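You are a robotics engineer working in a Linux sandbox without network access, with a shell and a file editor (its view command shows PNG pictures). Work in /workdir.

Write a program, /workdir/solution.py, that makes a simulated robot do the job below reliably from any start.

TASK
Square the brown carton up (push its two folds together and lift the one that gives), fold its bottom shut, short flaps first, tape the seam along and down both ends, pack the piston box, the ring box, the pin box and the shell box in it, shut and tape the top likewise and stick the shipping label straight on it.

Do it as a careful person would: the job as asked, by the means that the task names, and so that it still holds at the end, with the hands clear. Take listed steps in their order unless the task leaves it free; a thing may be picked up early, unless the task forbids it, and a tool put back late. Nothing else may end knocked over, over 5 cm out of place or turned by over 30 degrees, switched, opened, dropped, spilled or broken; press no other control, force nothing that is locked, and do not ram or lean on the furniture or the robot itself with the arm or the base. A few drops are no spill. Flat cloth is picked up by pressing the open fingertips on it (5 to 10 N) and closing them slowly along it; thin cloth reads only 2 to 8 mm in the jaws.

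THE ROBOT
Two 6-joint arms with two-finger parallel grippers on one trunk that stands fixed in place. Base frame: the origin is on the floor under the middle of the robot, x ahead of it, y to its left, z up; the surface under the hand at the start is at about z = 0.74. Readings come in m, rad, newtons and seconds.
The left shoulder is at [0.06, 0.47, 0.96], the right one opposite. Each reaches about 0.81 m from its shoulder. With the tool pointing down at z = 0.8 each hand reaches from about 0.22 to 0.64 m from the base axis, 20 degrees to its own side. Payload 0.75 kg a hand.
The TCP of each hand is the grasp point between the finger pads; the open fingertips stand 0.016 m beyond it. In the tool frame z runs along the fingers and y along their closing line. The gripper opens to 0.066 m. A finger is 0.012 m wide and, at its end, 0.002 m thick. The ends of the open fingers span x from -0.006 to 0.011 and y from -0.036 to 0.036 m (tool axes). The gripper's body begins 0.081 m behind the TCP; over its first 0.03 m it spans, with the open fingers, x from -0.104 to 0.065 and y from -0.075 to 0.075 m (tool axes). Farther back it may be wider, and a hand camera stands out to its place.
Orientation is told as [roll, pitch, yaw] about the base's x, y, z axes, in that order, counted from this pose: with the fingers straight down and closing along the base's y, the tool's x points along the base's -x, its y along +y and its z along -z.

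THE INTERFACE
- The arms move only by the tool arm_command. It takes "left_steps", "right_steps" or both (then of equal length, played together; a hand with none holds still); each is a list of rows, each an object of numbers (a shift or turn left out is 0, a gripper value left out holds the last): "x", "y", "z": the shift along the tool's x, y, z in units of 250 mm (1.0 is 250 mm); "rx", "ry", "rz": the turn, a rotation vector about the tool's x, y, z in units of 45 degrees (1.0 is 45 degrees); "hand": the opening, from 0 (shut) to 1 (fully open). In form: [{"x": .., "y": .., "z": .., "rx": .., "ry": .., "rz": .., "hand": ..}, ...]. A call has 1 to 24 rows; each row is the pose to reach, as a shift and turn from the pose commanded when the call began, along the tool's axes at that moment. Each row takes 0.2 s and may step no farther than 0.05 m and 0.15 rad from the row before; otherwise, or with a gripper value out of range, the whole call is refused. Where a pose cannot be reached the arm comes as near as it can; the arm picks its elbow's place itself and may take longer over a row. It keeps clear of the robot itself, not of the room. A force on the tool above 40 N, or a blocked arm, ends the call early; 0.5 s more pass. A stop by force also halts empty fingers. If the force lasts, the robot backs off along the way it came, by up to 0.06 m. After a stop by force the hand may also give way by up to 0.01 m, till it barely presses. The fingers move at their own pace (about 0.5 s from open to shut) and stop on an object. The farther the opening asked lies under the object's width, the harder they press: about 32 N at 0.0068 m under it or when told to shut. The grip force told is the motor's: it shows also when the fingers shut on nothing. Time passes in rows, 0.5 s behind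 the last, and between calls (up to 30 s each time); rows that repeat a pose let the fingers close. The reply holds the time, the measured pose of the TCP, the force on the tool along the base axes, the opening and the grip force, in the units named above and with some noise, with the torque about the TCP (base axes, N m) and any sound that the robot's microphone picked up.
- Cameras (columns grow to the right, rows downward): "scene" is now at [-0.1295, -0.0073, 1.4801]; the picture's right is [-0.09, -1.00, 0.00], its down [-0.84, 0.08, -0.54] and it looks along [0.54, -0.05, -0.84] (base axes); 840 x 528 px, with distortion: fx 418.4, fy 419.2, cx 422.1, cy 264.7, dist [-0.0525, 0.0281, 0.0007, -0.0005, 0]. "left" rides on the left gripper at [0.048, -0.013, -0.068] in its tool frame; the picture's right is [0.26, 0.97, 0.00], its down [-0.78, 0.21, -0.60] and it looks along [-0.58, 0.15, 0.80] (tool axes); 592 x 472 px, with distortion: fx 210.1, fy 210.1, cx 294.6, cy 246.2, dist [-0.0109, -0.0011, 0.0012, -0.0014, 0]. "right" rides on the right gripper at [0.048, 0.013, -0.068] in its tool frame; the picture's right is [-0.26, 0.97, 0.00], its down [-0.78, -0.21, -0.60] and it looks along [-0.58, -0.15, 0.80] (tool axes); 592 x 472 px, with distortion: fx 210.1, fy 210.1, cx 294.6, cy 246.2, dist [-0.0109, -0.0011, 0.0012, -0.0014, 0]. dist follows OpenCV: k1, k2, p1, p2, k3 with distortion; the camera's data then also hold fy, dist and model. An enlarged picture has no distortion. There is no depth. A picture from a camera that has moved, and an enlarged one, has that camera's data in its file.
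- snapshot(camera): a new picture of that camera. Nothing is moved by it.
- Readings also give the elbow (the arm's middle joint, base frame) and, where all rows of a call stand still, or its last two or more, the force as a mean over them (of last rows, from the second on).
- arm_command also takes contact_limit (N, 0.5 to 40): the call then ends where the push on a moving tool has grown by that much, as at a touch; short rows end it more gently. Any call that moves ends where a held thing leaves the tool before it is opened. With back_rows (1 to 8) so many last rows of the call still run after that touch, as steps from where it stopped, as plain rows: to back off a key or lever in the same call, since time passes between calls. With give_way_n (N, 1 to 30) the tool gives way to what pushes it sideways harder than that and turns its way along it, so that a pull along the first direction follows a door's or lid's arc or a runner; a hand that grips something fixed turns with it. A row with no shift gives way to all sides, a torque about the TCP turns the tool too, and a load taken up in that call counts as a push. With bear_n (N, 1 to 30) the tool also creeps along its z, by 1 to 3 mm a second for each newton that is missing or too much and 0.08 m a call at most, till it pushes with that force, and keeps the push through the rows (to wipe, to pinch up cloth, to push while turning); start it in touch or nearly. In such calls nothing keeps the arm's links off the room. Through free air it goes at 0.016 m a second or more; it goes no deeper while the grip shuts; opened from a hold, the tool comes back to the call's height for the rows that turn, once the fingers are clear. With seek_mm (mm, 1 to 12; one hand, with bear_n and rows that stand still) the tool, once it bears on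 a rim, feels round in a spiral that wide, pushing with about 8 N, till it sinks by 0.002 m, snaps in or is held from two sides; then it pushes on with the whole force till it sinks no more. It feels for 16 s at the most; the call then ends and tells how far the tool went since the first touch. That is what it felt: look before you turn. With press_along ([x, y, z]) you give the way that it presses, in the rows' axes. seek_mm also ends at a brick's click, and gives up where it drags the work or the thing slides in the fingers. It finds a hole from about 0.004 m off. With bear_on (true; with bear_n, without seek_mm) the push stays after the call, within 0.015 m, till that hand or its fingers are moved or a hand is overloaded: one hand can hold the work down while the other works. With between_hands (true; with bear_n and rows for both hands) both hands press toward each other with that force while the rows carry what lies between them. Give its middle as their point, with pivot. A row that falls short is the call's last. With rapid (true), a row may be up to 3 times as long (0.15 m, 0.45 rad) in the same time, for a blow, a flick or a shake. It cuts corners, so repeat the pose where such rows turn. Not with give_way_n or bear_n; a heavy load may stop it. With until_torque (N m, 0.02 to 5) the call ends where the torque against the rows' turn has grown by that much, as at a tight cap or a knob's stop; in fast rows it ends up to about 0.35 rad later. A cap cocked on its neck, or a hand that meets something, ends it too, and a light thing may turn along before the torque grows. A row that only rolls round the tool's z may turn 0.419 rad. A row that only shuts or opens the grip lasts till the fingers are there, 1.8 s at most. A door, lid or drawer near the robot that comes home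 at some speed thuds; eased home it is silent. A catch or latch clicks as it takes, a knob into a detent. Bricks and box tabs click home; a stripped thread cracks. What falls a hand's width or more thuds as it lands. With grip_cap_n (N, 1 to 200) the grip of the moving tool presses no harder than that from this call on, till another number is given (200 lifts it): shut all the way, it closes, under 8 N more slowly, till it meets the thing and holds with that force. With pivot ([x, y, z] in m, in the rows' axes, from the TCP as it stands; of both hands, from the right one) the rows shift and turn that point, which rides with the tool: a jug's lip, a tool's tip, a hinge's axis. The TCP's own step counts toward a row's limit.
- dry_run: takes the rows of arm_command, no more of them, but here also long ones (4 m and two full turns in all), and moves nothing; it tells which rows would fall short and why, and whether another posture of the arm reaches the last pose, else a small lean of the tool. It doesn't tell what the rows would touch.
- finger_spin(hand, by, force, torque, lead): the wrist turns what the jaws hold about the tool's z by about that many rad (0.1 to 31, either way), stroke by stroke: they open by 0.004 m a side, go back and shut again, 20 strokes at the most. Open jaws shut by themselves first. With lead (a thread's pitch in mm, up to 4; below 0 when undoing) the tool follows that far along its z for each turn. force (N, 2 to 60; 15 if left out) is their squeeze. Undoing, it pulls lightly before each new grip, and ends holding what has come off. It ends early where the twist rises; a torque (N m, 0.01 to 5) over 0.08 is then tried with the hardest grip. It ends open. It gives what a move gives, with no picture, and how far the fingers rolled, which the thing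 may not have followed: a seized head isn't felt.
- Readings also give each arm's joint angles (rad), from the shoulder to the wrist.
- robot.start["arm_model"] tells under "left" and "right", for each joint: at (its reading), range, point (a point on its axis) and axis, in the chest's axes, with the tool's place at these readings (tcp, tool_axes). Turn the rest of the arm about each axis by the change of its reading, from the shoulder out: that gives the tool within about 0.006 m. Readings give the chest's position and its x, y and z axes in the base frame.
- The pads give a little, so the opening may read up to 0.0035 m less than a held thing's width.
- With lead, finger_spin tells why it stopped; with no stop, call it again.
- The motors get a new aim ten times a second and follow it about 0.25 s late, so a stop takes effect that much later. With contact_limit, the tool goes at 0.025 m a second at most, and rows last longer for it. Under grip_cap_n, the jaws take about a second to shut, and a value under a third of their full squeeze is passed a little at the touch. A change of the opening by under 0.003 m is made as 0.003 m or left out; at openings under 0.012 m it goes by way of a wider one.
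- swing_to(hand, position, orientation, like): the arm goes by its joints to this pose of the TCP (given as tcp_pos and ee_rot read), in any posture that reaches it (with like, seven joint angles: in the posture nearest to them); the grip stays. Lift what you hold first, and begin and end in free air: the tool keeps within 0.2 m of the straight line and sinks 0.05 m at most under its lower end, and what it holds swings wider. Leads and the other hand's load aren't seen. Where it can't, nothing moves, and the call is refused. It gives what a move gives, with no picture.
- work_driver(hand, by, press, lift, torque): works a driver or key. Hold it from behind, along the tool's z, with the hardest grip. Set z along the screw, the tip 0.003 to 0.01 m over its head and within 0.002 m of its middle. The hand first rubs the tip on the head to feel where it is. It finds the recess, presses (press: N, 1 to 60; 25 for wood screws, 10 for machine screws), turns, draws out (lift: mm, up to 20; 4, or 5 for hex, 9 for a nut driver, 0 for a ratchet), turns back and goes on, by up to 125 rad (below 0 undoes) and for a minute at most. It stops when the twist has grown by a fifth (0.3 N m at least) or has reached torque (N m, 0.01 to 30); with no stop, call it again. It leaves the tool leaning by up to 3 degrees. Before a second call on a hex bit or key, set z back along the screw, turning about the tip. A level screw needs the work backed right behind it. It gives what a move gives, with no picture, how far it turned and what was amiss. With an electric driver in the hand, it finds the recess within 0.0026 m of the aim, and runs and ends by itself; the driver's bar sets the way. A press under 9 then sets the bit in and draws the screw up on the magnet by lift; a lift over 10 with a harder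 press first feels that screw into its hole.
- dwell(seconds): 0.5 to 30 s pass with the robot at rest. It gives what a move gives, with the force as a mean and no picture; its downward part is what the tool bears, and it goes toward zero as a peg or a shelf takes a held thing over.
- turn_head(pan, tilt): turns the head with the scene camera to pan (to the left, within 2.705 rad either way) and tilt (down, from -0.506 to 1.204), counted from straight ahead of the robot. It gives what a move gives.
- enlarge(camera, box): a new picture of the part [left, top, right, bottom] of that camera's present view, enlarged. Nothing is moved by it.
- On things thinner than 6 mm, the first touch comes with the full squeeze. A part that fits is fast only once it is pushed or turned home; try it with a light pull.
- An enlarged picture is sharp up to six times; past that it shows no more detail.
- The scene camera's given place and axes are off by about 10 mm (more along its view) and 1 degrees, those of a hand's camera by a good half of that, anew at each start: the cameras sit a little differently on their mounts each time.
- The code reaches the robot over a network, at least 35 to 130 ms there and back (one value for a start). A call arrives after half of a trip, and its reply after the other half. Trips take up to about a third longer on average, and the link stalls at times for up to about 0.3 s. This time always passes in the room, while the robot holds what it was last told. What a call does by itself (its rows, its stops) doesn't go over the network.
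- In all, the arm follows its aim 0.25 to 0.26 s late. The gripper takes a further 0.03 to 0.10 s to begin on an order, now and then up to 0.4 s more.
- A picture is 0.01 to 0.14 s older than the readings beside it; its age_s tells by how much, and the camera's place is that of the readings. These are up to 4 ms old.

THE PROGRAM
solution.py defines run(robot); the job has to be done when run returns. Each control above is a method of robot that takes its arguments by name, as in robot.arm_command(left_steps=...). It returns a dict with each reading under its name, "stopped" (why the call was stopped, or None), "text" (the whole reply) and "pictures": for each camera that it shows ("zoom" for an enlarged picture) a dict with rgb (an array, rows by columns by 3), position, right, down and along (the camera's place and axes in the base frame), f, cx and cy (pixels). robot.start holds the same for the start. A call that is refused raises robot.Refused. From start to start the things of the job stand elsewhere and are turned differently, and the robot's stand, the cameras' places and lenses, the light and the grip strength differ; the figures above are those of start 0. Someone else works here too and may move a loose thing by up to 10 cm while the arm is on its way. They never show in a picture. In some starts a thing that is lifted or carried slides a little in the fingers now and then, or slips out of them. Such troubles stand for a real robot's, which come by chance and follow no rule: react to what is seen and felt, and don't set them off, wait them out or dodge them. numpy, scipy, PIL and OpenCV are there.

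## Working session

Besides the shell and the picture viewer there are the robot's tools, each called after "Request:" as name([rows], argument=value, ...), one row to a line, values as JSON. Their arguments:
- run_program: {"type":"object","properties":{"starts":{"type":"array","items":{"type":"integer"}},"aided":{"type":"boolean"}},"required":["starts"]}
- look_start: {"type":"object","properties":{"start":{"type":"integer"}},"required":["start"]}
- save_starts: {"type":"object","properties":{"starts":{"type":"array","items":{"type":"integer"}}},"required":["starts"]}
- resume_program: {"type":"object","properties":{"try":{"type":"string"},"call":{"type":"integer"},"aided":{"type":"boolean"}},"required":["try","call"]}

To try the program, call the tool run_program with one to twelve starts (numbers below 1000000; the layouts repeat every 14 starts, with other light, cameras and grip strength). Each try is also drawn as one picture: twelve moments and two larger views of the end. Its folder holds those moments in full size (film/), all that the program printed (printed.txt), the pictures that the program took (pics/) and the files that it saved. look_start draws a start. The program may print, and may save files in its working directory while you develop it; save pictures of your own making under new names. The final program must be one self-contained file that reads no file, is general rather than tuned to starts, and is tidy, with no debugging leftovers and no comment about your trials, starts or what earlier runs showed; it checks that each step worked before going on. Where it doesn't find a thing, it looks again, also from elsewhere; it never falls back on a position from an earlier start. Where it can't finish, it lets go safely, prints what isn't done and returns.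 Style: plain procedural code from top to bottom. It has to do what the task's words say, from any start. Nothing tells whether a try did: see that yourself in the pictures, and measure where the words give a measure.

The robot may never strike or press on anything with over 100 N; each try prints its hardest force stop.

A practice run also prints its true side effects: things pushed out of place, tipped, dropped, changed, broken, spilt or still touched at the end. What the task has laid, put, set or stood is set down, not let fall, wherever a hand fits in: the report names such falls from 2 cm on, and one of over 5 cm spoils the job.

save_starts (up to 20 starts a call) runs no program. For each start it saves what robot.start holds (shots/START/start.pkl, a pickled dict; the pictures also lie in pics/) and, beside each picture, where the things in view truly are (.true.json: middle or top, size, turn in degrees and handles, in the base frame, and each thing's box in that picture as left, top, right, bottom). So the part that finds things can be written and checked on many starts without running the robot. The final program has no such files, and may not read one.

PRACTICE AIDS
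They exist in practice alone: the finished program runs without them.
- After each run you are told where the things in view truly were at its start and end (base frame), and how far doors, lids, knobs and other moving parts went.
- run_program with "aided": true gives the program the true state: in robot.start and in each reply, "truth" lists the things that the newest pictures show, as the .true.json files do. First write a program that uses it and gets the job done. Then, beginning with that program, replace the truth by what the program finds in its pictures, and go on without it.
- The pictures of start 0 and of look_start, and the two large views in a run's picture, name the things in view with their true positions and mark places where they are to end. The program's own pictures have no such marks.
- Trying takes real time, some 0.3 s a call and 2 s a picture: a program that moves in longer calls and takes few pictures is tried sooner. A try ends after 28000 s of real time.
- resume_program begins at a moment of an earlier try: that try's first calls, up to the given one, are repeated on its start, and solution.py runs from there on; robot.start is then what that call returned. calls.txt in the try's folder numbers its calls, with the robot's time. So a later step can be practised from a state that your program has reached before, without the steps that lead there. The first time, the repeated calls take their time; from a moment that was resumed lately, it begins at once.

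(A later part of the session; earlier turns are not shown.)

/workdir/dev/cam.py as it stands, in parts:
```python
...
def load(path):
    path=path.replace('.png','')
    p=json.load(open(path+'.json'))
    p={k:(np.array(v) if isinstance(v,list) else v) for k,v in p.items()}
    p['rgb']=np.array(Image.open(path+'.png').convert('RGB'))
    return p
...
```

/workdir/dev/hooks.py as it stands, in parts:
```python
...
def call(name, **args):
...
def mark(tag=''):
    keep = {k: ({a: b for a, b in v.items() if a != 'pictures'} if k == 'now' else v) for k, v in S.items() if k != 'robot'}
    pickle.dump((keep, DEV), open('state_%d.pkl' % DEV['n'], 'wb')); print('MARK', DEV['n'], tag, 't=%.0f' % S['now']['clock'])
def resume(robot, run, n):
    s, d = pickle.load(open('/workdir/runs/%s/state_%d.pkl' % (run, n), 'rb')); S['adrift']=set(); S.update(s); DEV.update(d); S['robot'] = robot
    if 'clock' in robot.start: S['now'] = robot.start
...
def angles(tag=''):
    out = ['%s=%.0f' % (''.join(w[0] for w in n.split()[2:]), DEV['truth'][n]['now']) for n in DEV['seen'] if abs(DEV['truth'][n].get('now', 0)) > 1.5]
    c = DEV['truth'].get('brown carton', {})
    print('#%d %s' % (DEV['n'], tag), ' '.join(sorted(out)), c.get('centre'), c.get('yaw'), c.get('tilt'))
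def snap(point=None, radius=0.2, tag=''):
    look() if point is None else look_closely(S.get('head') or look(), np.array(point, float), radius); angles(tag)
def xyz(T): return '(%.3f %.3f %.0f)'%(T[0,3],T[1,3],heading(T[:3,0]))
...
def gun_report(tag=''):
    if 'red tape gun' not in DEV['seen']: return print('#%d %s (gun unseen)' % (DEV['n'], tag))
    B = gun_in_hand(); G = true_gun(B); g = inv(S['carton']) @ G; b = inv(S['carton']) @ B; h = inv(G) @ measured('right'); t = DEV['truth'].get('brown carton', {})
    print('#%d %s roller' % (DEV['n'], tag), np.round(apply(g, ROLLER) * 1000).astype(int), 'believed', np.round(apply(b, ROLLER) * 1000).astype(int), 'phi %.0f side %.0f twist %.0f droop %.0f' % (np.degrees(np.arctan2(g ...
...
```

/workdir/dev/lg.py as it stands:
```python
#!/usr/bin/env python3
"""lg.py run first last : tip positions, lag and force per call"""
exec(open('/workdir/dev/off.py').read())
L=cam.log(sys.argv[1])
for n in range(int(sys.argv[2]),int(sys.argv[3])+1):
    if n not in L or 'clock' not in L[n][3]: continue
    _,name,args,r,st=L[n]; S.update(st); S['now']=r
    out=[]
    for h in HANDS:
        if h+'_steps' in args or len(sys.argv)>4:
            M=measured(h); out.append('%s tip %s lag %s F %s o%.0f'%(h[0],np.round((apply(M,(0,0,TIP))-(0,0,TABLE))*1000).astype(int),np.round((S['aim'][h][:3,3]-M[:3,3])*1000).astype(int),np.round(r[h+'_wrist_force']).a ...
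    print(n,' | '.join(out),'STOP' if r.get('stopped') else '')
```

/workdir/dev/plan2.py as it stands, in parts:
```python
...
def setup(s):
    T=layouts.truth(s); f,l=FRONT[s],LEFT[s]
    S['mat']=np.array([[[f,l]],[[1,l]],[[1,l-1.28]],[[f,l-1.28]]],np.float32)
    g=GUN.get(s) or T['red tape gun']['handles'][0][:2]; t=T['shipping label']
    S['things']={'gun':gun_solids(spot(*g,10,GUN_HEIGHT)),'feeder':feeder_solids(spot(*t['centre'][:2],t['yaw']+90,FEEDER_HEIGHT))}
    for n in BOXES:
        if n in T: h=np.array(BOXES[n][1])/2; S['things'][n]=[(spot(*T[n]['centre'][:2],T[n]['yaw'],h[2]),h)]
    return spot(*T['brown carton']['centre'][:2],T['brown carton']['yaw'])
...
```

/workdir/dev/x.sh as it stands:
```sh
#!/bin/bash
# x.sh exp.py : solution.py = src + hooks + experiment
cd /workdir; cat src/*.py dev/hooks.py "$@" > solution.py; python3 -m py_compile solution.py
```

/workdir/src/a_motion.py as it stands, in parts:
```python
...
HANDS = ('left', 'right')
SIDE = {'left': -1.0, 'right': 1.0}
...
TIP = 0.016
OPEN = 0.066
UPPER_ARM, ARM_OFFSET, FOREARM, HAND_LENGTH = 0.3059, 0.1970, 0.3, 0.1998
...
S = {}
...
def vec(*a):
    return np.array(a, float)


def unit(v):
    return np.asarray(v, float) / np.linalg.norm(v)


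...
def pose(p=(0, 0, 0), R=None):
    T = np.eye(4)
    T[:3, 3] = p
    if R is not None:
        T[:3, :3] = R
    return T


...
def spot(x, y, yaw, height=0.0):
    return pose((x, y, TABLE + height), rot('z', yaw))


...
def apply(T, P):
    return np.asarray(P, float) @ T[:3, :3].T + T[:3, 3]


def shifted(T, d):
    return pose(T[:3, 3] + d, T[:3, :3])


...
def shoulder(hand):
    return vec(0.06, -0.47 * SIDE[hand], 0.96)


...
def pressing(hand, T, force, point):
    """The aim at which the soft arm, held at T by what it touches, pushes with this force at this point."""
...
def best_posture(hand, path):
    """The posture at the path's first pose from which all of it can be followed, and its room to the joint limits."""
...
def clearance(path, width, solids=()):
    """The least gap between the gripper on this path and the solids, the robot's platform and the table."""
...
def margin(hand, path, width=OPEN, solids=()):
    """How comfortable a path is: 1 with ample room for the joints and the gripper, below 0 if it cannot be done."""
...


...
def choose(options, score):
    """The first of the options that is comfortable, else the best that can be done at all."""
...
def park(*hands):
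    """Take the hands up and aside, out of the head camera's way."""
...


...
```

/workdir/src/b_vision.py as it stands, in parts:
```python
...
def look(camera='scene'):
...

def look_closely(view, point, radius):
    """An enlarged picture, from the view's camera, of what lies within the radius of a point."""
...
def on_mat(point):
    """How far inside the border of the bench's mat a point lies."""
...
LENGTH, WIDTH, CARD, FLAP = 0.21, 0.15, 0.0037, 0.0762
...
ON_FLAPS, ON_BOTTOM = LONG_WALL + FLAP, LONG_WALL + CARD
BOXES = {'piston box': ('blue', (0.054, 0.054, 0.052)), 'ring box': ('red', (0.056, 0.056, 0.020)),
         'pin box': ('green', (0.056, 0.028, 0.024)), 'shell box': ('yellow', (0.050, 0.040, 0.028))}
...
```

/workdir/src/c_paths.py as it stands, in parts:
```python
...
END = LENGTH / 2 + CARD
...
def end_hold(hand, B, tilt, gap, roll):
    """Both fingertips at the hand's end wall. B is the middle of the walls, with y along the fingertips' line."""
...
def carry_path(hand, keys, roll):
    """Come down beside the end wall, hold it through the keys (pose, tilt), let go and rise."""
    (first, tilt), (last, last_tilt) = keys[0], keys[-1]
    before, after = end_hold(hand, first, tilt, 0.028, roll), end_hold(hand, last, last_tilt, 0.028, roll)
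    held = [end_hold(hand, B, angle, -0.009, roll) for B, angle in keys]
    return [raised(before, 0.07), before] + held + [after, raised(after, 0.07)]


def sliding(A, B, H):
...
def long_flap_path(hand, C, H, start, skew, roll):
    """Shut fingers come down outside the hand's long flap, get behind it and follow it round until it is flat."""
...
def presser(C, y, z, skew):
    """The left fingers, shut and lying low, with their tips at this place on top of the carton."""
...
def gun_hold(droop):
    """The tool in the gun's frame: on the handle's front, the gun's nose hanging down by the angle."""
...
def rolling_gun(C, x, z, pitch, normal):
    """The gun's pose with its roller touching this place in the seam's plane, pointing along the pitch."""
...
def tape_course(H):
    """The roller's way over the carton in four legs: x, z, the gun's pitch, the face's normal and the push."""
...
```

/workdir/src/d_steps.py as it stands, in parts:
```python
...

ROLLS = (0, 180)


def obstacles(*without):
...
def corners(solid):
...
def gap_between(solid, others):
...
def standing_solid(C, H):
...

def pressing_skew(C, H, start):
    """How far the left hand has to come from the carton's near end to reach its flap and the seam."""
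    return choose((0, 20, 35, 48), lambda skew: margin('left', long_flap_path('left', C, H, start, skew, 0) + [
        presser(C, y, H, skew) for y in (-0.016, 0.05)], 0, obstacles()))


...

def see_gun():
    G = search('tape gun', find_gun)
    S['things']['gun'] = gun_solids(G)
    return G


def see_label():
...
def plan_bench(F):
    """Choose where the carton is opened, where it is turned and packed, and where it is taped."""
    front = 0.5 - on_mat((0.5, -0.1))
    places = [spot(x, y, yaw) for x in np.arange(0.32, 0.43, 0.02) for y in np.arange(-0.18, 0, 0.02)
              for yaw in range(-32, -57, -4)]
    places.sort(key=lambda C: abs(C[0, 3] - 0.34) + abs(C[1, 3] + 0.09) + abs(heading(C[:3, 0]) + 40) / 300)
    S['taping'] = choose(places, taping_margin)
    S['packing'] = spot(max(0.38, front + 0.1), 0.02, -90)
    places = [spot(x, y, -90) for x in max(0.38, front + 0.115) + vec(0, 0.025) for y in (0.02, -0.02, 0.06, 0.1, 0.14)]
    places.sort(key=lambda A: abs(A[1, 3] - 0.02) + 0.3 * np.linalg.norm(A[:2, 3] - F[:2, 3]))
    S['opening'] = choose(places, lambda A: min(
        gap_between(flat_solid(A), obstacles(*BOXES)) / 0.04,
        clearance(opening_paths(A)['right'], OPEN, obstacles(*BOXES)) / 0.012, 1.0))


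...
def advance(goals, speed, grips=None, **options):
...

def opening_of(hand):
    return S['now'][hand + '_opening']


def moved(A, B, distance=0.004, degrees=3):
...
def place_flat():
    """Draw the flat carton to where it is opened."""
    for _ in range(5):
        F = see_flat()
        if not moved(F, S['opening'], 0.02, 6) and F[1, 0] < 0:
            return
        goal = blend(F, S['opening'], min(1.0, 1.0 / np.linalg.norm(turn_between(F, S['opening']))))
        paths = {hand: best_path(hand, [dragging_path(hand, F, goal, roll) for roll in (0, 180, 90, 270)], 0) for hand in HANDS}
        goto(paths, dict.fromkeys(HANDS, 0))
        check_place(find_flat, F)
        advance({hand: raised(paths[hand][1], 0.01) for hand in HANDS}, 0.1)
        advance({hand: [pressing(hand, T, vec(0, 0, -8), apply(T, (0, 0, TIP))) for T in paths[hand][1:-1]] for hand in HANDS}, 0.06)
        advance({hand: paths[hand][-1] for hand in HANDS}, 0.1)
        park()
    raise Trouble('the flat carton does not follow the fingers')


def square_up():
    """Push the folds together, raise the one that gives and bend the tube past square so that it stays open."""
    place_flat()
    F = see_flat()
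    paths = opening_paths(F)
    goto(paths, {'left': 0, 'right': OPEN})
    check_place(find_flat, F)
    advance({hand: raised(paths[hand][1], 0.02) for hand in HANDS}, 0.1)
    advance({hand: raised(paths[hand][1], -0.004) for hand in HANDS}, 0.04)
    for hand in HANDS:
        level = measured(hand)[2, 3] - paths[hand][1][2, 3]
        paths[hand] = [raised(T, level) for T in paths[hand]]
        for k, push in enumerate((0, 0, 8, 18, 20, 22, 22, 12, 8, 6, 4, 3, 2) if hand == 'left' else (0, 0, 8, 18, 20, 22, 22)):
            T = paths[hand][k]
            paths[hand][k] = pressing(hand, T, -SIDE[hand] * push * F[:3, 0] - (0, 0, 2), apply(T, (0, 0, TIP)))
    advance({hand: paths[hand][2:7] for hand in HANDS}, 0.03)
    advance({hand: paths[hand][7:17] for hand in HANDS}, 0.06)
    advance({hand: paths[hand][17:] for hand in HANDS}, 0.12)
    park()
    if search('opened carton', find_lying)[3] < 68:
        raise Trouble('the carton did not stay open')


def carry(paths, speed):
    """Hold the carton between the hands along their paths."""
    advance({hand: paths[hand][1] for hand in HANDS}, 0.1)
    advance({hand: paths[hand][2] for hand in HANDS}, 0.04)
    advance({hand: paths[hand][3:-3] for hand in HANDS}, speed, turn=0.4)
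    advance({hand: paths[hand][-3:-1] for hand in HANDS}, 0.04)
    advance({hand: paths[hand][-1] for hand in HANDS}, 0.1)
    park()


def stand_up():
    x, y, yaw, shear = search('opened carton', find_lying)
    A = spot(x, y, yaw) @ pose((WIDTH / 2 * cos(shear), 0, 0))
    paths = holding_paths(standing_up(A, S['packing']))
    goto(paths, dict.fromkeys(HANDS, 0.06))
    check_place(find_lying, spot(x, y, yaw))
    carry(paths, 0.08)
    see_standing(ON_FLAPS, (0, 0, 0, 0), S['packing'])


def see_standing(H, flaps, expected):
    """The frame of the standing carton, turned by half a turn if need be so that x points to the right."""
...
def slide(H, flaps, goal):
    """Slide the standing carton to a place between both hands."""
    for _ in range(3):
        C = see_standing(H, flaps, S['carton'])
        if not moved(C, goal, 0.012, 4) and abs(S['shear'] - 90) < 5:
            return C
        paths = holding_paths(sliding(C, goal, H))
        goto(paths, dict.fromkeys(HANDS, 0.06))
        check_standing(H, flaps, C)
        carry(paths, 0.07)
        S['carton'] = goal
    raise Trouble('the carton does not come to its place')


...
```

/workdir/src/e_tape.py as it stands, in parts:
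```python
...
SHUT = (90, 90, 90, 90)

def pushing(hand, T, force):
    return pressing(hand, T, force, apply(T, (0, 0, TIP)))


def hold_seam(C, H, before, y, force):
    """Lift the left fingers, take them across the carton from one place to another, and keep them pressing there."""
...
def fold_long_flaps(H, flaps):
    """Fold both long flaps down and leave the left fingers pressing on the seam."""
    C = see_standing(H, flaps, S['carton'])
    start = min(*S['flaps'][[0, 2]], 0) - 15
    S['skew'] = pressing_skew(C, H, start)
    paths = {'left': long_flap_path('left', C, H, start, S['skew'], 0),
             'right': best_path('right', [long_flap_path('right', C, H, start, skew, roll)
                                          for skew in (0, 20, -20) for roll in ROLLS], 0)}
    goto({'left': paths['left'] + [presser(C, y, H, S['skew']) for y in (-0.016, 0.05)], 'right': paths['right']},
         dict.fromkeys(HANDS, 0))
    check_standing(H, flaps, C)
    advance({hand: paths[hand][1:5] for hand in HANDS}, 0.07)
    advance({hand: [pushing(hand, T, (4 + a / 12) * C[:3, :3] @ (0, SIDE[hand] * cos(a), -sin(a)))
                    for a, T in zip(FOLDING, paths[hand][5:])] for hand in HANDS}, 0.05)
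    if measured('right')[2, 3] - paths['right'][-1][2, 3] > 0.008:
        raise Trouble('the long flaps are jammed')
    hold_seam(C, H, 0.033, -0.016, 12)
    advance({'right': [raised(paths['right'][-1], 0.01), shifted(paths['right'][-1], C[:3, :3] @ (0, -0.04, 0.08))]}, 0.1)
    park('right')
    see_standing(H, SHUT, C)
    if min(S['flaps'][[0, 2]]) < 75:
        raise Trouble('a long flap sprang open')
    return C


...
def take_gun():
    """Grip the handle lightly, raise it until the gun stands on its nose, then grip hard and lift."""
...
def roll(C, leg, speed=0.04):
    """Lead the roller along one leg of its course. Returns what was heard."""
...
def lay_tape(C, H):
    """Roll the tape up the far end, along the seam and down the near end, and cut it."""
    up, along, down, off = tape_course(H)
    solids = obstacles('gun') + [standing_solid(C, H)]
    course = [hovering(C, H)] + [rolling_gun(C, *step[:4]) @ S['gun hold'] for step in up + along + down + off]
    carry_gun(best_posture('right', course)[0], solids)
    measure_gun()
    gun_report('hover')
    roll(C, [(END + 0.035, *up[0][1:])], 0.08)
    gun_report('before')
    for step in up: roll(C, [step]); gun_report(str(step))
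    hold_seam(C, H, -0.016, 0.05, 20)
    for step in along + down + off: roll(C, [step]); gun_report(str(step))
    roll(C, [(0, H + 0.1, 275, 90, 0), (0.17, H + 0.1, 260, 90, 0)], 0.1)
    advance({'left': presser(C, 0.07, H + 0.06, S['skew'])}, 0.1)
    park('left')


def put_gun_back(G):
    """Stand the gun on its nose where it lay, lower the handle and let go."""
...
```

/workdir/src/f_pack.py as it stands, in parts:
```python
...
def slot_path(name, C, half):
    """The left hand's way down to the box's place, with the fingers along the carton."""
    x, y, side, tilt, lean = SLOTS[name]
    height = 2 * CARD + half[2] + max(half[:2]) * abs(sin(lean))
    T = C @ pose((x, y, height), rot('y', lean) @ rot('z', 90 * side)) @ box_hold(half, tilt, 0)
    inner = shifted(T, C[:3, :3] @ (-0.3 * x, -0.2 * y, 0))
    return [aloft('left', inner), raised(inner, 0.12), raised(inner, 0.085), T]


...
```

View /workdir/runs/049_start6/film.png

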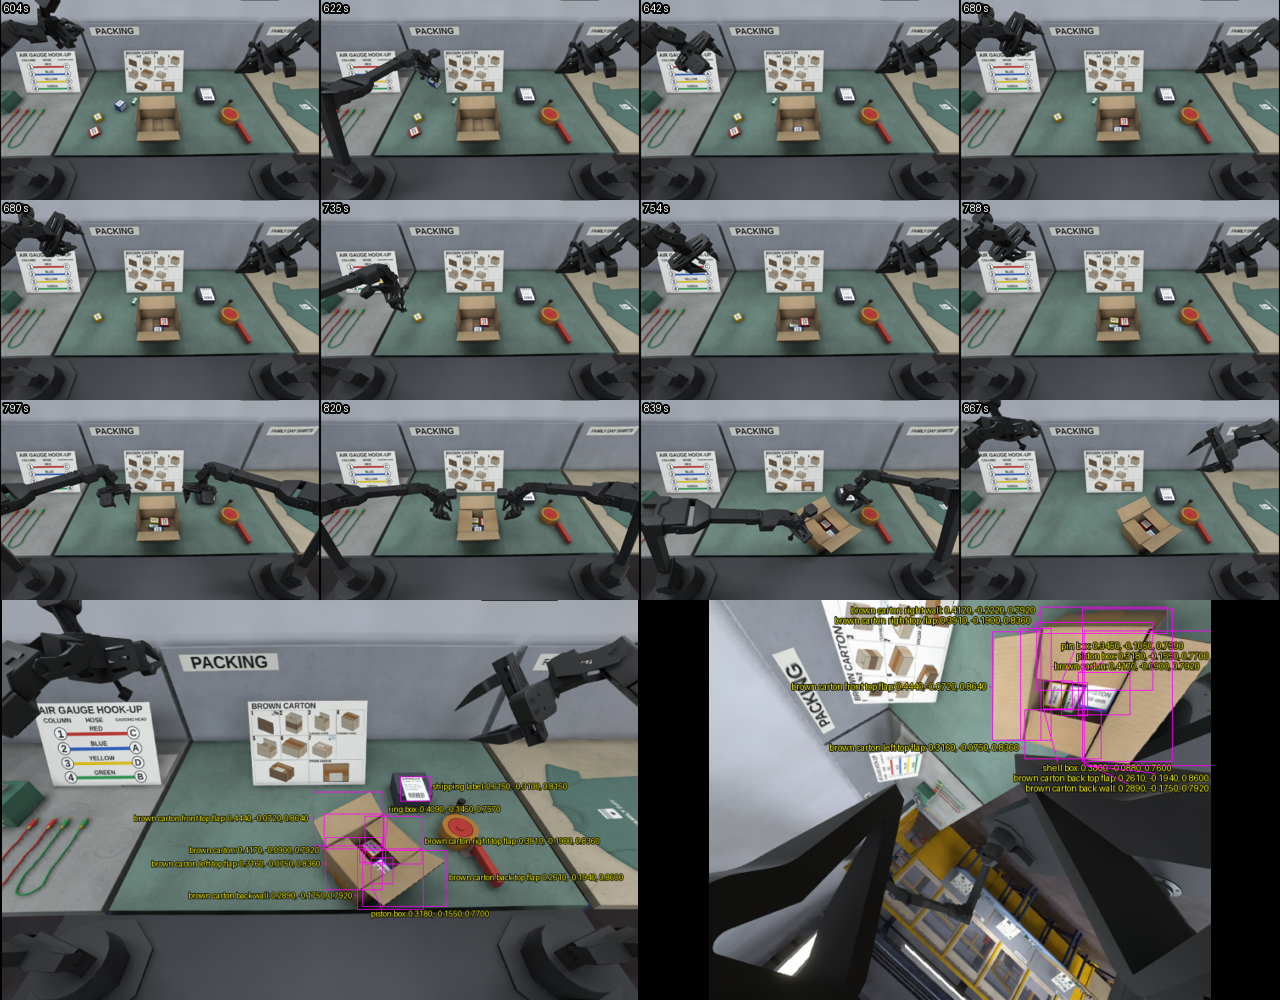

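```bash
cd /workdir && python3 - <<'E'
p='src/d_steps.py'; s=open(p).read()
a=s.index('def carry(paths'); b=s.index('def stand_up')
s=s[:a]+'''def carry(paths, force):
    """Hold the carton between the hands with this force along their paths."""
    held = {hand: [] for hand in HANDS}
    for left, right in zip(paths['left'][2:-2], paths['right'][2:-2]):
        for hand, T in zip(HANDS, (left, right)):
            held[hand].append(pushing(hand, T, -SIDE[hand] * force * unit(right[:3, 3] - left[:3, 3])))
    advance({hand: paths[hand][1] for hand in HANDS}, 0.1)
    advance({hand: held[hand][0] for hand in HANDS}, 0.04)
    advance({hand: held[hand][1:-1] for hand in HANDS}, 0.07, turn=0.4)
    advance({hand: [held[hand][-1], paths[hand][-2]] for hand in HANDS}, 0.04)
    advance({hand: paths[hand][-1] for hand in HANDS}, 0.1)
    park()


'''+s[b:]
s=s.replace("carry(paths, 0.08)","carry(paths, 5)").replace("carry(paths, 0.07)","carry(paths, 5 if H == ON_FLAPS else 11)")
s=s.replace("moved(C, goal, 0.012, 4)","moved(C, goal, 0.015, 4)")
s=s.replace('''def opening_of(hand):''','''def pushing(hand, T, force):
    return pressing(hand, T, force, apply(T, (0, 0, TIP)))


def opening_of(hand):''')
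s=s.replace("pressing(hand, T, vec(0, 0, -8), apply(T, (0, 0, TIP)))","pushing(hand, T, vec(0, 0, -8))")
s=s.replace('''            T = paths[hand][k]
            paths[hand][k] = pressing(hand, T, -SIDE[hand] * push * F[:3, 0] - (0, 0, 2), apply(T, (0, 0, TIP)))''','''            paths[hand][k] = pushing(hand, paths[hand][k], -SIDE[hand] * push * F[:3, 0] - (0, 0, 2))''')
open(p,'w').write(s)
p='src/e_tape.py'; s=open(p).read()
s=s.replace('''def pushing(hand, T, force):
    return pressing(hand, T, force, apply(T, (0, 0, TIP)))


''','')
open(p,'w').write(s)
p='src/f_pack.py'; s=open(p).read()
s=s.replace("carry(paths, 0.08)","carry(paths, 5)").replace("height = 2 * CARD + half[2]","height = 2 * CARD + 0.003 + half[2]")
open(p,'w').write(s)
p='src/c_paths.py'; s=open(p).read()
s=s.replace("end_hold(hand, B, angle, -0.009, roll)","end_hold(hand, B, angle, -0.002, roll)")
open(p,'w').write(s)
E
cat > dev/e1.py <<'E'
def run(robot):
    resume(robot,'049_start6',502); H=ON_BOTTOM
    slide(H,(-60,90,-60,90),S['taping']); angles(xyz(S['carton'])); mark('slid')
    C=fold_long_flaps(H,(-60,90,-60,90)); angles(); mark('long')
    G=take_gun(); mark('gun')
    lay_tape(C,H); snap(); mark('taped')
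    put_gun_back(G); see_standing(H,SHUT,C); mark('gun back'); angles()
E
dev/x.sh dev/e1.py
```

```text
(no output)
```

Request:
resume_program(try="049_start6", call=502, aided=true)

```text
start 6: the program crashed; ended at 926 s after 59 calls; force stops 0; side effects: pk carton front top is still touched; pk gun is still touched; picture: runs/050_start6/film.png
truly, at the start (base frame, m): brown carton middle [0.415, 0.035, 0.742], turned -90.0 degrees; piston box middle [0.56, 0.275, 0.766], turned -33.0 degrees; brown carton inside top [0.37, 0.035, 0.818], turned -90.0 degrees; ring box middle [0.335, 0.339, 0.75], turned -177.0 degrees; pin box middle [0.611, 0.187, 0.752], turned -18.0 degrees; shell box middle [0.448, 0.37, 0.754], turned -120.0 degrees; shipping label middle [0.615, -0.31, 0.815], turned -90.0 degrees; brown carton back bottom flap middle [0.326, -0.115, 0.751], turned to 0.0 degrees (shut 90.0, open 0.0); brown carton back wall middle [0.415, -0.115, 0.751], turned to 178.0 degrees (shut 90.0, open 0.0); brown carton front bottom flap middle [0.326, 0.035, 0.742], turned to 0.0 degrees (shut 90.0, open 0.0); brown carton left bottom flap middle [0.33, 0.065, 0.748], turned to 0.0 degrees (shut 90.0, open 0.0); brown carton left wall middle [0.415, 0.065, 0.748], turned to 2.0 degrees (shut 90.0, open 0.0); brown carton back top flap middle [0.504, -0.115, 0.751], turned to 0.0 degrees (shut 90.0, open 0.0); brown carton front top flap middle [0.504, 0.035, 0.742], turned to 0.0 degrees (shut 90.0, open 0.0); brown carton left top flap middle [0.5, 0.065, 0.748], turned to 0.0 degrees (shut 90.0, open 0.0); label feeder middle [0.641, -0.31, 0.777], turned -90.0 degrees
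truly, at the end (base frame, m): brown carton middle [0.409, -0.089, 0.792], turned -56.0 degrees; shipping label middle [0.615, -0.31, 0.815], turned -90.0 degrees; brown carton front top flap middle [0.377, -0.111, 0.842], turned to 90.7 degrees (shut 90.0, open 0.0); brown carton left top flap middle [0.308, -0.075, 0.835], turned to 96.1 degrees (shut 90.0, open 0.0); red tape gun middle [0.227, 0.039, 0.986], turned -56.0 degrees; brown carton back top flap middle [0.314, -0.155, 0.843], turned to 90.5 degrees (shut 90.0, open 0.0); brown carton left wall middle [0.286, -0.044, 0.792], turned to 89.2 degrees (shut 90.0, open 0.0); brown carton right top flap middle [0.384, -0.19, 0.836], turned to 94.9 degrees (shut 90.0, open 0.0); brown carton back wall middle [0.282, -0.176, 0.792], turned to 90.8 degrees (shut 90.0, open 0.0); brown carton right wall middle [0.405, -0.222, 0.792], turned to 89.2 degrees (shut 90.0, open 0.0); label feeder middle [0.641, -0.31, 0.777], turned -90.0 degrees; leaflet middle [0.809, 0.05, 0.873], turned -90.0 degrees
truly, parts that move: brown carton back bottom flap turns from 90 (shut) to 0 (open) degrees: 0 at the start, 0 to 90.6 on the way, 90.1 at the end; brown carton back wall turns from 90 (shut) to 0 (open) degrees: 178 at the start, 90.7 to 178 on the way, 90.8 at the end; brown carton front bottom flap turns from 90 (shut) to 0 (open) degrees: 0 at the start, 0 to 90.7 on the way, 90.2 at the end; brown carton left bottom flap turns from 90 (shut) to 0 (open) degrees: 0 at the start, 0 to 97.6 on the way, 89.9 at the end; brown carton left wall turns from 90 (shut) to 0 (open) degrees: 2 at the start, 2 to 89.3 on the way, 89.2 at the end; brown carton back top flap turns from 90 (shut) to 0 (open) degrees: 0 at the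 start, -64.5 to 90.7 on the way, 90.5 at the end; brown carton front top flap turns from 90 (shut) to 0 (open) degrees: 0 at the start, -60.8 to 90.7 on the way, 90.7 at the end; brown carton left top flap turns from 90 (shut) to 0 (open) degrees: 0 at the start, -0.1 to 164.4 on the way, 96.1 at the end
067, 265, 90, 7) roller [ 94   1 116] believed [ 97   1 115] phi 264 side -1 twist 1 droop 51 [0.409, -0.089, 0.792] -56.0
#552 (0.08, 0.1067, 270, 90, 7) roller [ 81   3 117] believed [ 84   0 115] phi 270 side -1 twist -1 droop 51 [0.409, -0.089, 0.792] -56.0
#553 (0.06, 0.1067, 270, 90, 7) roller [ 59   2 117] believed [ 63  -2 115] phi 270 side -1 twist -1 droop 51 [0.409, -0.089, 0.792] -56.0
  #555 roll: heard: rip
#555 (0.02, 0.1067, 275, 90, 7) roller [ 20   1 116] believed [ 23   1 115] phi 275 side -1 twist -0 droop 51 [0.409, -0.089, 0.792] -56.0
  #556 roll: heard: rip
#556 (-0.02, 0.1067, 275, 90, 7) roller [-20   2 116] believed [-16   2 116] phi 275 side -1 twist -0 droop 51 [0.409, -0.089, 0.792] -56.0
  #557 roll: heard: rip
#557 (-0.06, 0.1067, 275, 90, 7) roller [-58   3 116] believed [-55   3 115] phi 276 side -1 twist -2 droop 51 [0.409, -0.089, 0.792] -56.0
  #558 roll: heard: rip
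#558 (-0.09, 0.1067, 275, 90, 7) roller [-86   2 116] believed [-83   2 116] phi 276 side -1 twist 0 droop 51 [0.409, -0.089, 0.792] -56.0
  #559 roll: heard: rip
#559 (-0.1, 0.1067, 290, 90, 6) roller [-101    2  116] believed [-98   2 116] phi 290 side -1 twist -1 droop 51 [0.409, -0.089, 0.792] -56.0
#560 (-0.1, 0.1067, 305, 90, 2) roller [-106    2  117] believed [-103    2  117] phi 304 side -1 twist -0 droop 51 [0.409, -0.089, 0.792] -56.0
#561 (-0.12069999999999999, 0.1067, 320, 135, 0) roller [-132    3  117] believed [-130    5  117] phi 320 side -1 twist 1 droop 51 [0.409, -0.089, 0.792] -56.0
Traceback (most recent call last):
  File "solution.py", line 1779, in run
    lay_tape(C,H); snap(); mark('taped')
    ~~~~~~~~^^^^^
  File "solution.py", line 1620, in lay_tape
    for step in along + down + off: roll(C, [step]); gun_report(str(step))
                                    ~~~~^^^^^^^^^^^
  File "solution.py", line 1597, in roll
    stopped = move({'right': [rolling(C, *step) for step in leg]}, speed, turn=0.3)
                              ~~~~~~~^^^^^^^^^^
  File "solution.py", line 1591, in rolling
    return pressing('right', G @ pose(hold[:3, 3], yielded @ hold[:3, :3]), push, roller)
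  File "solution.py", line 180, in pressing
    raise Trouble('the %s arm cannot reach' % hand)
<run_path>.Trouble: the right arm cannot reach
```

```bash
cd /workdir && head -40 runs/050_start6/printed.txt | cut -c1-200; python3 dev/lg.py 050_start6 503 536 | cut -c1-170
```

```text
#515 (0.344 -0.135 -56) btf=-64 bw=91 ftf=-58 ltf=95 rtf=95 rw=89 [0.411, -0.09, 0.792] -56.0 90
MARK 515 slid t=835
#527  bbf=90 btf=91 bw=91 fbf=90 ftf=89 lbf=90 ltf=95 lw=89 rtf=97 [0.409, -0.09, 0.792] -56.0 90
MARK 527 long t=857
MARK 537 gun t=882
#541 hover roller [202  16 138] believed [205  14 134] phi 249 side 6 twist 1 droop 51 [0.409, -0.09, 0.792] -56.0
#542 before roller [157   2  50] believed [157  -1  48] phi 220 side -0 twist 0 droop 51 [0.409, -0.09, 0.792] -56.0
#543 (0.13069999999999998, 0.0467, 220, 0, 0) roller [145   2  48] believed [145   1  48] phi 220 side -0 twist 0 droop 51 [0.409, -0.09, 0.792] -56.0
  #544 roll: heard: rip
#544 (0.10869999999999999, 0.0467, 220, 0, 5.5) roller [121   2  53] believed [118   1  58] phi 219 side -0 twist 0 droop 51 [0.409, -0.09, 0.792] -56.0
  #545 roll: heard: rip
#545 (0.10869999999999999, 0.06470000000000001, 220, 0, 5.5) roller [121   1  66] believed [117   0  72] phi 220 side -0 twist 0 droop 51 [0.409, -0.09, 0.792] -56.0
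  #546 roll: heard: rip
#546 (0.10869999999999999, 0.0847, 220, 0, 5.5) roller [121   0  86] believed [118   0  92] phi 219 side -1 twist 1 droop 50 [0.409, -0.089, 0.792] -56.0
  #547 roll: heard: rip
#547 (0.10869999999999999, 0.1047, 220, 0, 5.5) roller [113   1 111] believed [109   0 117] phi 218 side -1 twist -0 droop 51 [0.409, -0.089, 0.792] -56.0
#548 (0.10869999999999999, 0.1167, 220, 0, 5.5) roller [110  -1 122] believed [105  -1 128] phi 218 side -2 twist 0 droop 50 [0.409, -0.089, 0.792] -56.0
#549 (0.10869999999999999, 0.1287, 220, 0, 5.5) roller [110   1 135] believed [106   0 141] phi 218 side -2 twist 0 droop 50 [0.409, -0.089, 0.792] -56.0
#550 (0.097, 0.1067, 240, 90, 2) roller [102   2 118] believed [100   1 119] phi 241 side -1 twist 1 droop 51 [0.409, -0.089, 0.792] -56.0
#551 (0.097, 0.1067, 265, 90, 7) roller [ 94   1 116] believed [ 97   1 115] phi 264 side -1 twist 1 droop 51 [0.409, -0.089, 0.792] -56.0
#552 (0.08, 0.1067, 270, 90, 7) roller [ 81   3 117] believed [ 84   0 115] phi 270 side -1 twist -1 droop 51 [0.409, -0.089, 0.792] -56.0
#553 (0.06, 0.1067, 270, 90, 7) roller [ 59   2 117] believed [ 63  -2 115] phi 270 side -1 twist -1 droop 51 [0.409, -0.089, 0.792] -56.0
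  #555 roll: heard: rip
#555 (0.02, 0.1067, 275, 90, 7) roller [ 20   1 116] believed [ 23   1 115] phi 275 side -1 twist -0 droop 51 [0.409, -0.089, 0.792] -56.0
  #556 roll: heard: rip
#556 (-0.02, 0.1067, 275, 90, 7) roller [-20   2 116] believed [-16   2 116] phi 275 side -1 twist -0 droop 51 [0.409, -0.089, 0.792] -56.0
  #557 roll: heard: rip
#557 (-0.06, 0.1067, 275, 90, 7) roller [-58   3 116] believed [-55   3 115] phi 276 side -1 twist -2 droop 51 [0.409, -0.089, 0.792] -56.0
  #558 roll: heard: rip
#558 (-0.09, 0.1067, 275, 90, 7) roller [-86   2 116] believed [-83   2 116] phi 276 side -1 twist 0 droop 51 [0.409, -0.089, 0.792] -56.0
  #559 roll: heard: rip
#559 (-0.1, 0.1067, 290, 90, 6) roller [-101    2  116] believed [-98   2 116] phi 290 side -1 twist -1 droop 51 [0.409, -0.089, 0.792] -56.0
#560 (-0.1, 0.1067, 305, 90, 2) roller [-106    2  117] believed [-103    2  117] phi 304 side -1 twist -0 droop 51 [0.409, -0.089, 0.792] -56.0
#561 (-0.12069999999999999, 0.1067, 320, 135, 0) roller [-132    3  117] believed [-130    5  117] phi 320 side -1 twist 1 droop 51 [0.409, -0.089, 0.792] -56.0
Traceback (most recent call last):
  File "solution.py", line 1779, in run
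505 l tip [386 160 139] lag [-2 -3 -3] F [ 1 -1  2] o60 | r tip [ 387 -116  139] lag [ 0 -1 -2] F [2 0 2] o60 
508 l tip [387 157  69] lag [-3  0 -2] F [ 2 -1  1] o60 | r tip [ 386 -117   69] lag [ 1 -1 -2] F [ 0 -1  1] o60 
509 l tip [388 131  66] lag [ -7 -15   6] F [-5 20  0] o60 | r tip [388 -92  68] lag [-6 16  5] F [ -5 -19   2] o60 
510 l tip [297 -16  67] lag [  4 -11  11] F [-10  22   0] o59 | r tip [ 401 -212   64] lag [-11  16   4] F [  4 -15   2] o60 
511 l tip [265 -27  68] lag [-2  1 -1] F [ 3 -6 -3] o60 | r tip [ 416 -254   67] lag [1 0 0] F [-4 -1  1] o60 
512 l tip [262 -25 136] lag [ 1 -1  0] F [ 0  1 -2] o60 | r tip [ 415 -255  135] lag [2 1 2] F [-1  0 -3] o60 
513 l tip [484 337 550] lag [-2  3 -2] F [-1  0 -2] o60 | r tip [ 366 -259  468] lag [ 4 -1 -2] F [ 1  0 -2] o60 
518 l tip [478 -19 159] lag [ 1  0 -1] F [-8  5  0] o0 | r tip [ 185 -218  159] lag [ 0  0 -1] F [ 1  4 -1] o0 
521 l tip [420 -57 154] lag [-4 -4  3] F [ 9 -5 -3] o0 | r tip [ 246 -178  152] lag [2 2 6] F [-3 -4 -2] o0 
522 l tip [358 -98 109] lag [ -1   9 -27] F [ 2 -3 14] o0 | r tip [ 304 -140  108] lag [ -5  -6 -11] F [4 5 8] o0 
523 l tip [ 322 -125  107] lag [ -6   7 -30] F [ 4 -5 15] o0 
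524 r tip [ 270 -161  187] lag [0 0 3] F [ 2  3 -2] o0 
525 r tip [ 495 -381  582] lag [2 1 2] F [ 0  0 -2] o0 
530 r tip [ 494 -437  308] lag [-112  -29 -169] F [1 0 2] o66 
531 r tip [ 374 -464  137] lag [-1  0 -2] F [0 2 1] o66 
533 r tip [ 380 -465   15] lag [-3  0  0] F [2 0 1] o66 
534 r tip [ 379 -465   13] lag [-2  0  2] F [ 2 -1  5] o22 
535 r tip [ 456 -451  154] lag [ 2 -1 -2] F [-6  0 -4] o22 
536 r tip [ 458 -450  154] lag [ 1 -1 -2] F [-5  0 -3] o22 
```

View /workdir/runs/050_start6/film.png

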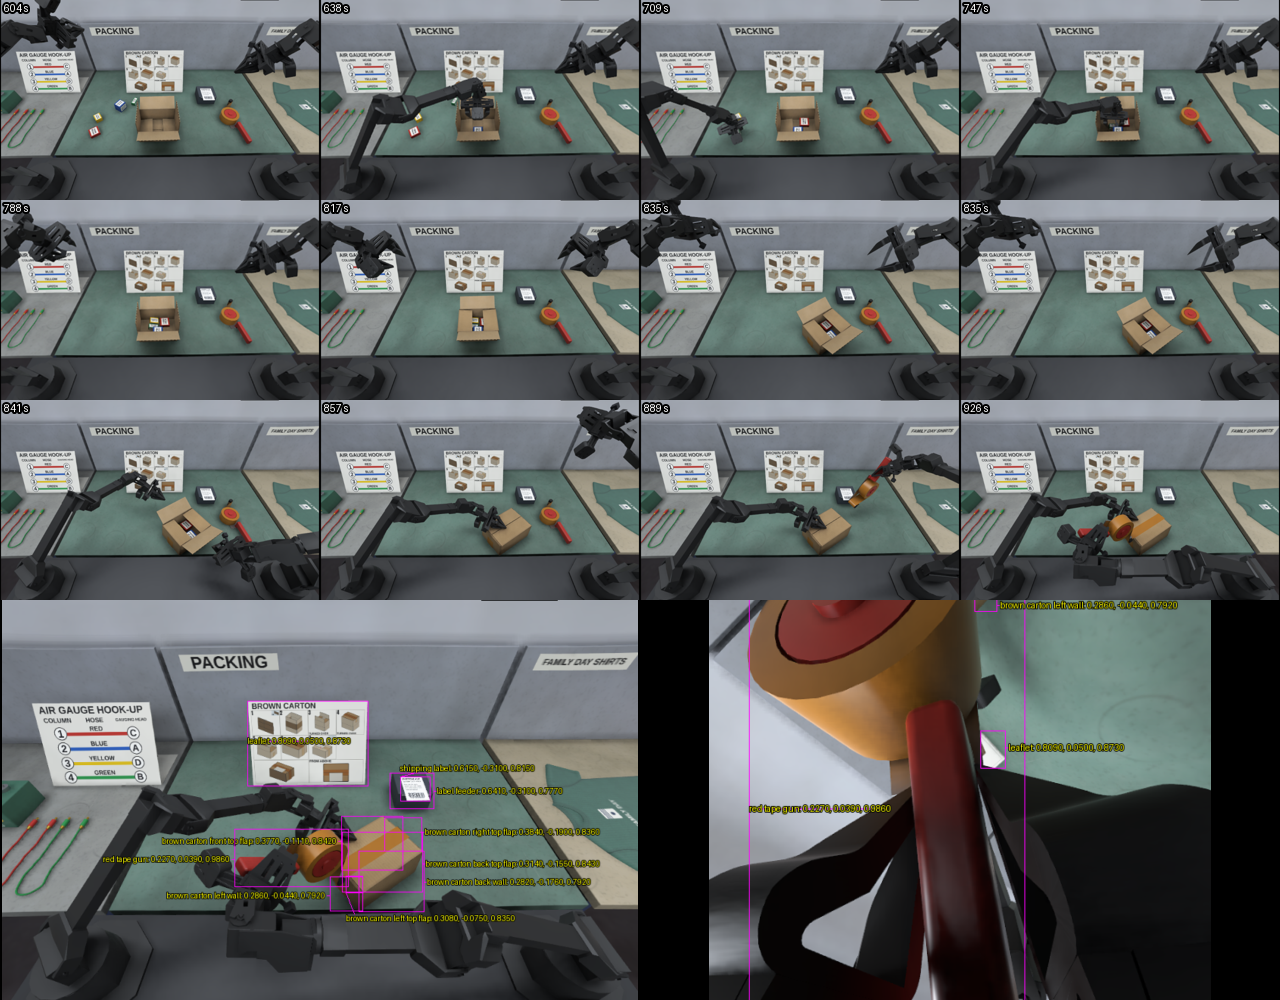

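```bash
cd /workdir && grep -h "droop" runs/04[3-6]*/printed.txt | awk '{for(i=1;i<=NF;i++) if($i=="droop") printf "%s ",$(i+1)}'; echo; cat > /tmp/s.py <<'E'
exec(open('/workdir/dev/plan2.py').read().split("if __name__")[0])
setup(6)
def reach(C,H,droop,pitch):
    out=[]
    for leg in tape_course(H):
        for st in leg:
            T=rolling_gun(C,st[0],st[1],min(st[2],pitch),st[3])@gun_hold(droop); out.append(np.linalg.norm(apply(T,(0,0,-HAND_LENGTH))-shoulder('right')))
    return max(out)
def cl(C,H,droop,pitch):
    P=[rolling_gun(C,st[0],st[1],min(st[2],pitch),st[3])@gun_hold(droop) for leg in tape_course(H) for st in leg]
    return clearance(P,.02),best_posture('right',P)[1]
for x,y,yaw in ((.34,-.14,-56),(.34,-.18,-56),(.34,-.14,-64),(.34,-.18,-64),(.36,-.08,-40),(.36,-.12,-44),(.4,-.1,-48),(.4,-.14,-52),(.38,-.12,-52)):
    C=spot(x,y,yaw)
    print(x,y,yaw,' | '.join('d%d p%d %.3f %.3f'%(d,p,reach(C,ON_BOTTOM,d,p),reach(C,ON_FLAPS,d,p))+' c%.3f r%.2f'%cl(C,ON_BOTTOM,d,p) for d,p in ((45,325),(54,325),(54,316))))
E
python3 /tmp/s.py
```

```text
47 50 49 49 49 49 49 50 49 49 50 51 51 51 51 51 51 51 51 51 51 51 51 51 51 51 51 51 52 52 
0.34 -0.14 -56 d45 p325 0.577 0.594 c0.048 r0.28 | d54 p325 0.605 0.623 c0.055 r-0.09 | d54 p316 0.590 0.615 c0.089 r0.26
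0.34 -0.18 -56 d45 p325 0.538 0.557 c0.048 r0.44 | d54 p325 0.566 0.586 c0.055 r0.35 | d54 p316 0.552 0.578 c0.089 r0.50
0.34 -0.14 -64 d45 p325 0.618 0.634 c0.048 r-9.00 | d54 p325 0.645 0.661 c0.055 r-9.00 | d54 p316 0.628 0.651 c0.089 r-9.00
0.34 -0.18 -64 d45 p325 0.579 0.595 c0.048 r0.27 | d54 p325 0.606 0.623 c0.055 r-0.15 | d54 p316 0.589 0.614 c0.089 r0.26
0.36 -0.08 -40 d45 p325 0.541 0.562 c0.048 r0.37 | d54 p325 0.571 0.593 c0.055 r0.29 | d54 p316 0.561 0.587 c0.087 r0.29
0.36 -0.12 -44 d45 p325 0.527 0.548 c0.048 r0.45 | d54 p325 0.556 0.578 c0.055 r0.39 | d54 p316 0.545 0.572 c0.088 r0.39
0.4 -0.1 -48 d45 p325 0.567 0.586 c0.048 r0.32 | d54 p325 0.596 0.616 c0.055 r0.15 | d54 p316 0.585 0.610 c0.089 r0.32
0.4 -0.14 -52 d45 p325 0.551 0.571 c0.048 r0.39 | d54 p325 0.581 0.601 c0.055 r0.28 | d54 p316 0.569 0.595 c0.089 r0.42
0.38 -0.12 -52 d45 p325 0.572 0.590 c0.048 r0.30 | d54 p325 0.601 0.620 c0.055 r0.06 | d54 p316 0.588 0.613 c0.089 r0.29
```

```bash
cd /workdir && python3 - <<'E'
p='src/d_steps.py'; s=open(p).read()
a=s.index('def pressing_skew'); b=s.index('def see_gun')
s=s[:a]+'''def seam_margin(C, H, start, skew, solids):
    path = long_flap_path('left', C, H, start, skew, 0) + [presser(C, y, H, skew) for y in (-0.016, 0.05)]
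    return margin('left', path, 0, solids)


def taping_margins(C):
    """How comfortably each thing can be done that shuts and tapes a carton at C, from below 0 to 1."""
    solids = obstacles(*BOXES)
    yield (min(on_mat(p) for p in corners(standing_solid(C, 0))) + 0.03) / 0.015
    yield gap_between((C @ pose((0.21, 0, 0.1)), vec(0.11, 0.026, 0.1)), S['things']['feeder']) / 0.025
    yield gap_between(standing_solid(C, ON_FLAPS), solids) / 0.06
    for H, start in ((ON_FLAPS, -15), (ON_BOTTOM, -80)):
        course = [rolling_gun(shifted(C, (0, 0.008, 0)), *step[:4]) for leg in tape_course(H) for step in leg]
        for droop in (56, 44):
            yield margin('right', [G @ gun_hold(droop) for G in course], 0.02, S['things']['feeder'])
        yield max(seam_margin(shifted(C, (0, -0.008, 0)), H, start, skew, solids) for skew in SKEWS)
        for hand in HANDS:
            yield max(margin(hand, carry_path(hand, sliding(C, C, H)[:1], roll), OPEN, solids) for roll in ROLLS)


def taping_margin(C):
    least = 1.0
    for value in taping_margins(C):
        least = min(least, value)
        if least <= 0:
            break
    return least


'''+s[b:]
s=s.replace("ROLLS = (0, 180)\n","ROLLS = (0, 180)\nSKEWS = (0, 20, 35, 48, 58)\n")
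s=s.replace("np.arange(-0.18, 0, 0.02)","np.arange(-0.22, 0, 0.02)").replace("range(-32, -57, -4)","range(-28, -61, -4)")
open(p,'w').write(s)
p='src/e_tape.py'; s=open(p).read()
s=s.replace("S['skew'] = pressing_skew(C, H, start)","S['skew'] = choose(SKEWS, lambda skew: seam_margin(C, H, start, skew, obstacles()))")
open(p,'w').write(s)
E
cat > /tmp/s.py <<'E'
exec(open('/workdir/dev/plan2.py').read().split("if __name__")[0])
for s in range(14):
    F=setup(s); t=time.time(); plan_bench(F); C=S['taping']
    print(s,xyz(C),np.round(np.minimum(1,list(taping_margins(C))),1),'%.0fs'%(time.time()-t),[choose(SKEWS,lambda k:seam_margin(C,H,a,k,obstacles(*BOXES))) for H,a in ((ON_FLAPS,-15),(ON_BOTTOM,-80))])
E
python3 /tmp/s.py
```

```text
0 (0.40 -0.16 -48) [1. 1. 1. 1. 1. 1. 1. 1. 1. 1. 1. 1. 1.] 1s [48, 48]
1 (0.34 -0.18 -52) [1. 1. 1. 1. 1. 1. 1. 1. 1. 1. 1. 1. 1.] 2s [48, 35]
2 (0.40 -0.16 -52) [1. 1. 1. 1. 1. 1. 1. 1. 1. 1. 1. 1. 1.] 2s [58, 48]
3 (0.36 -0.10 -40) [1. 1. 1. 1. 1. 1. 1. 1. 1. 1. 1. 1. 1.] 1s [20, 20]
4 (0.36 -0.10 -40) [1. 1. 1. 1. 1. 1. 1. 1. 1. 1. 1. 1. 1.] 0s [20, 20]
5 (0.36 -0.10 -40) [1. 1. 1. 1. 1. 1. 1. 1. 1. 1. 1. 1. 1.] 0s [20, 20]
6 (0.34 -0.18 -52) [1. 1. 1. 1. 1. 1. 1. 1. 1. 1. 1. 1. 1.] 1s [48, 35]
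7 (0.38 -0.12 -44) [1. 1. 1. 1. 1. 1. 1. 1. 1. 1. 1. 1. 1.] 1s [35, 20]
8 (0.34 -0.20 -56) [1. 1. 1. 1. 1. 1. 1. 1. 1. 1. 1. 1. 1.] 2s [58, 48]
9 (0.36 -0.10 -40) [1. 1. 1. 1. 1. 1. 1. 1. 1. 1. 1. 1. 1.] 1s [20, 20]
10 (0.38 -0.14 -48) [1. 1. 1. 1. 1. 1. 1. 1. 1. 1. 1. 1. 1.] 1s [35, 35]
11 (0.38 -0.12 -44) [0.9 1.  0.8 1.  1.  1.  1.  1.  1.  1.  1.  1.  1. ] 3s [35, 20]
12 (0.36 -0.10 -40) [1.  1.  0.8 1.  1.  1.  1.  1.  1.  1.  1.  1.  1. ] 6s [20, 20]
13 (0.34 -0.16 -52) [1.  1.  1.  0.8 1.  1.  1.  1.  1.  1.  1.  1.  1. ] 9s [35, 35]
```

```bash
cd /workdir && sed -i 's/for skew in SKEWS)$/for skew in SKEWS[:-1])/; s/SKEWS = (0, 20, 35, 48, 58)/SKEWS = (0, 20, 35, 48, 56)/' src/d_steps.py && grep -n "SKEWS" src/*.py && python3 /tmp/s.py && python3 - <<'E'
import pickle
print(pickle.load(open('/workdir/runs/050_start6/state_527.pkl','rb'))[0]['skew'])
E
```

```text
src/d_steps.py:6:SKEWS = (0, 20, 35, 48, 56)
src/d_steps.py:53:        yield max(seam_margin(shifted(C, (0, -0.008, 0)), H, start, skew, solids) for skew in SKEWS[:-1])
src/e_tape.py:22:    S['skew'] = choose(SKEWS, lambda skew: seam_margin(C, H, start, skew, obstacles()))
0 (0.40 -0.16 -48) [1. 1. 1. 1. 1. 1. 1. 1. 1. 1. 1. 1. 1.] 2s [48, 48]
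1 (0.34 -0.18 -52) [1. 1. 1. 1. 1. 1. 1. 1. 1. 1. 1. 1. 1.] 3s [48, 35]
2 (0.40 -0.16 -48) [1.  0.9 1.  1.  1.  1.  1.  1.  1.  1.  1.  1.  1. ] 6s [48, 48]
3 (0.36 -0.10 -40) [1. 1. 1. 1. 1. 1. 1. 1. 1. 1. 1. 1. 1.] 1s [20, 20]
4 (0.36 -0.10 -40) [1. 1. 1. 1. 1. 1. 1. 1. 1. 1. 1. 1. 1.] 0s [20, 20]
5 (0.36 -0.10 -40) [1. 1. 1. 1. 1. 1. 1. 1. 1. 1. 1. 1. 1.] 0s [20, 20]
6 (0.34 -0.18 -52) [1. 1. 1. 1. 1. 1. 1. 1. 1. 1. 1. 1. 1.] 2s [48, 35]
7 (0.38 -0.12 -44) [1. 1. 1. 1. 1. 1. 1. 1. 1. 1. 1. 1. 1.] 2s [35, 20]
8 (0.34 -0.18 -56) [1.  0.9 1.  0.6 1.  0.9 1.  1.  1.  1.  1.  1.  1. ] 6s [48, 48]
9 (0.36 -0.10 -40) [1. 1. 1. 1. 1. 1. 1. 1. 1. 1. 1. 1. 1.] 1s [20, 20]
10 (0.38 -0.14 -48) [1. 1. 1. 1. 1. 1. 1. 1. 1. 1. 1. 1. 1.] 2s [35, 35]
11 (0.38 -0.12 -44) [0.9 1.  0.8 1.  1.  1.  1.  1.  1.  1.  1.  1.  1. ] 3s [35, 20]
12 (0.36 -0.10 -40) [1.  1.  0.8 1.  1.  1.  1.  1.  1.  1.  1.  1.  1. ] 5s [20, 20]
13 (0.34 -0.16 -52) [1.  1.  1.  0.8 1.  1.  1.  1.  1.  1.  1.  1.  1. ] 8s [35, 35]
35
```

```bash
cd /workdir && python3 - <<'E'
p='src/e_tape.py'; s=open(p).read()
a=s.index("    gun_report('hover')"); b=s.index("    roll(C, [(0, H + 0.1")
s=s[:a]+'''    roll(C, [(END + 0.035, *up[0][1:])], 0.08)
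    roll(C, up)
    gun_report('up')
    hold_seam(C, H, -0.016, 0.05, 20)
    roll(C, along)
    gun_report('along')
    roll(C, down)
    gun_report('down')
    roll(C, off)
'''+s[b:]
open(p,'w').write(s)
E
cat > dev/e1.py <<'E'
def run(robot):
    resume(robot,'049_start6',502); H=ON_BOTTOM; S['taping']=spot(.34,-.18,-52)
    slide(H,(-60,90,-60,90),S['taping']); angles(xyz(S['carton'])); mark('slid')
    C=fold_long_flaps(H,(-60,90,-60,90)); angles(S['skew']); mark('long')
    G=take_gun(); mark('gun')
    lay_tape(C,H); snap(); mark('taped')
    put_gun_back(G); see_standing(H,SHUT,C); L=see_label(); print(L); mark('gun back'); angles()
    call('turn_head',pan=0.05,tilt=0.6); v=look(); look_closely(v,vec(.81,.05,.87),.16); call('turn_head',pan=0,tilt=0.8)
E
dev/x.sh dev/e1.py
```

```text
(no output)
```

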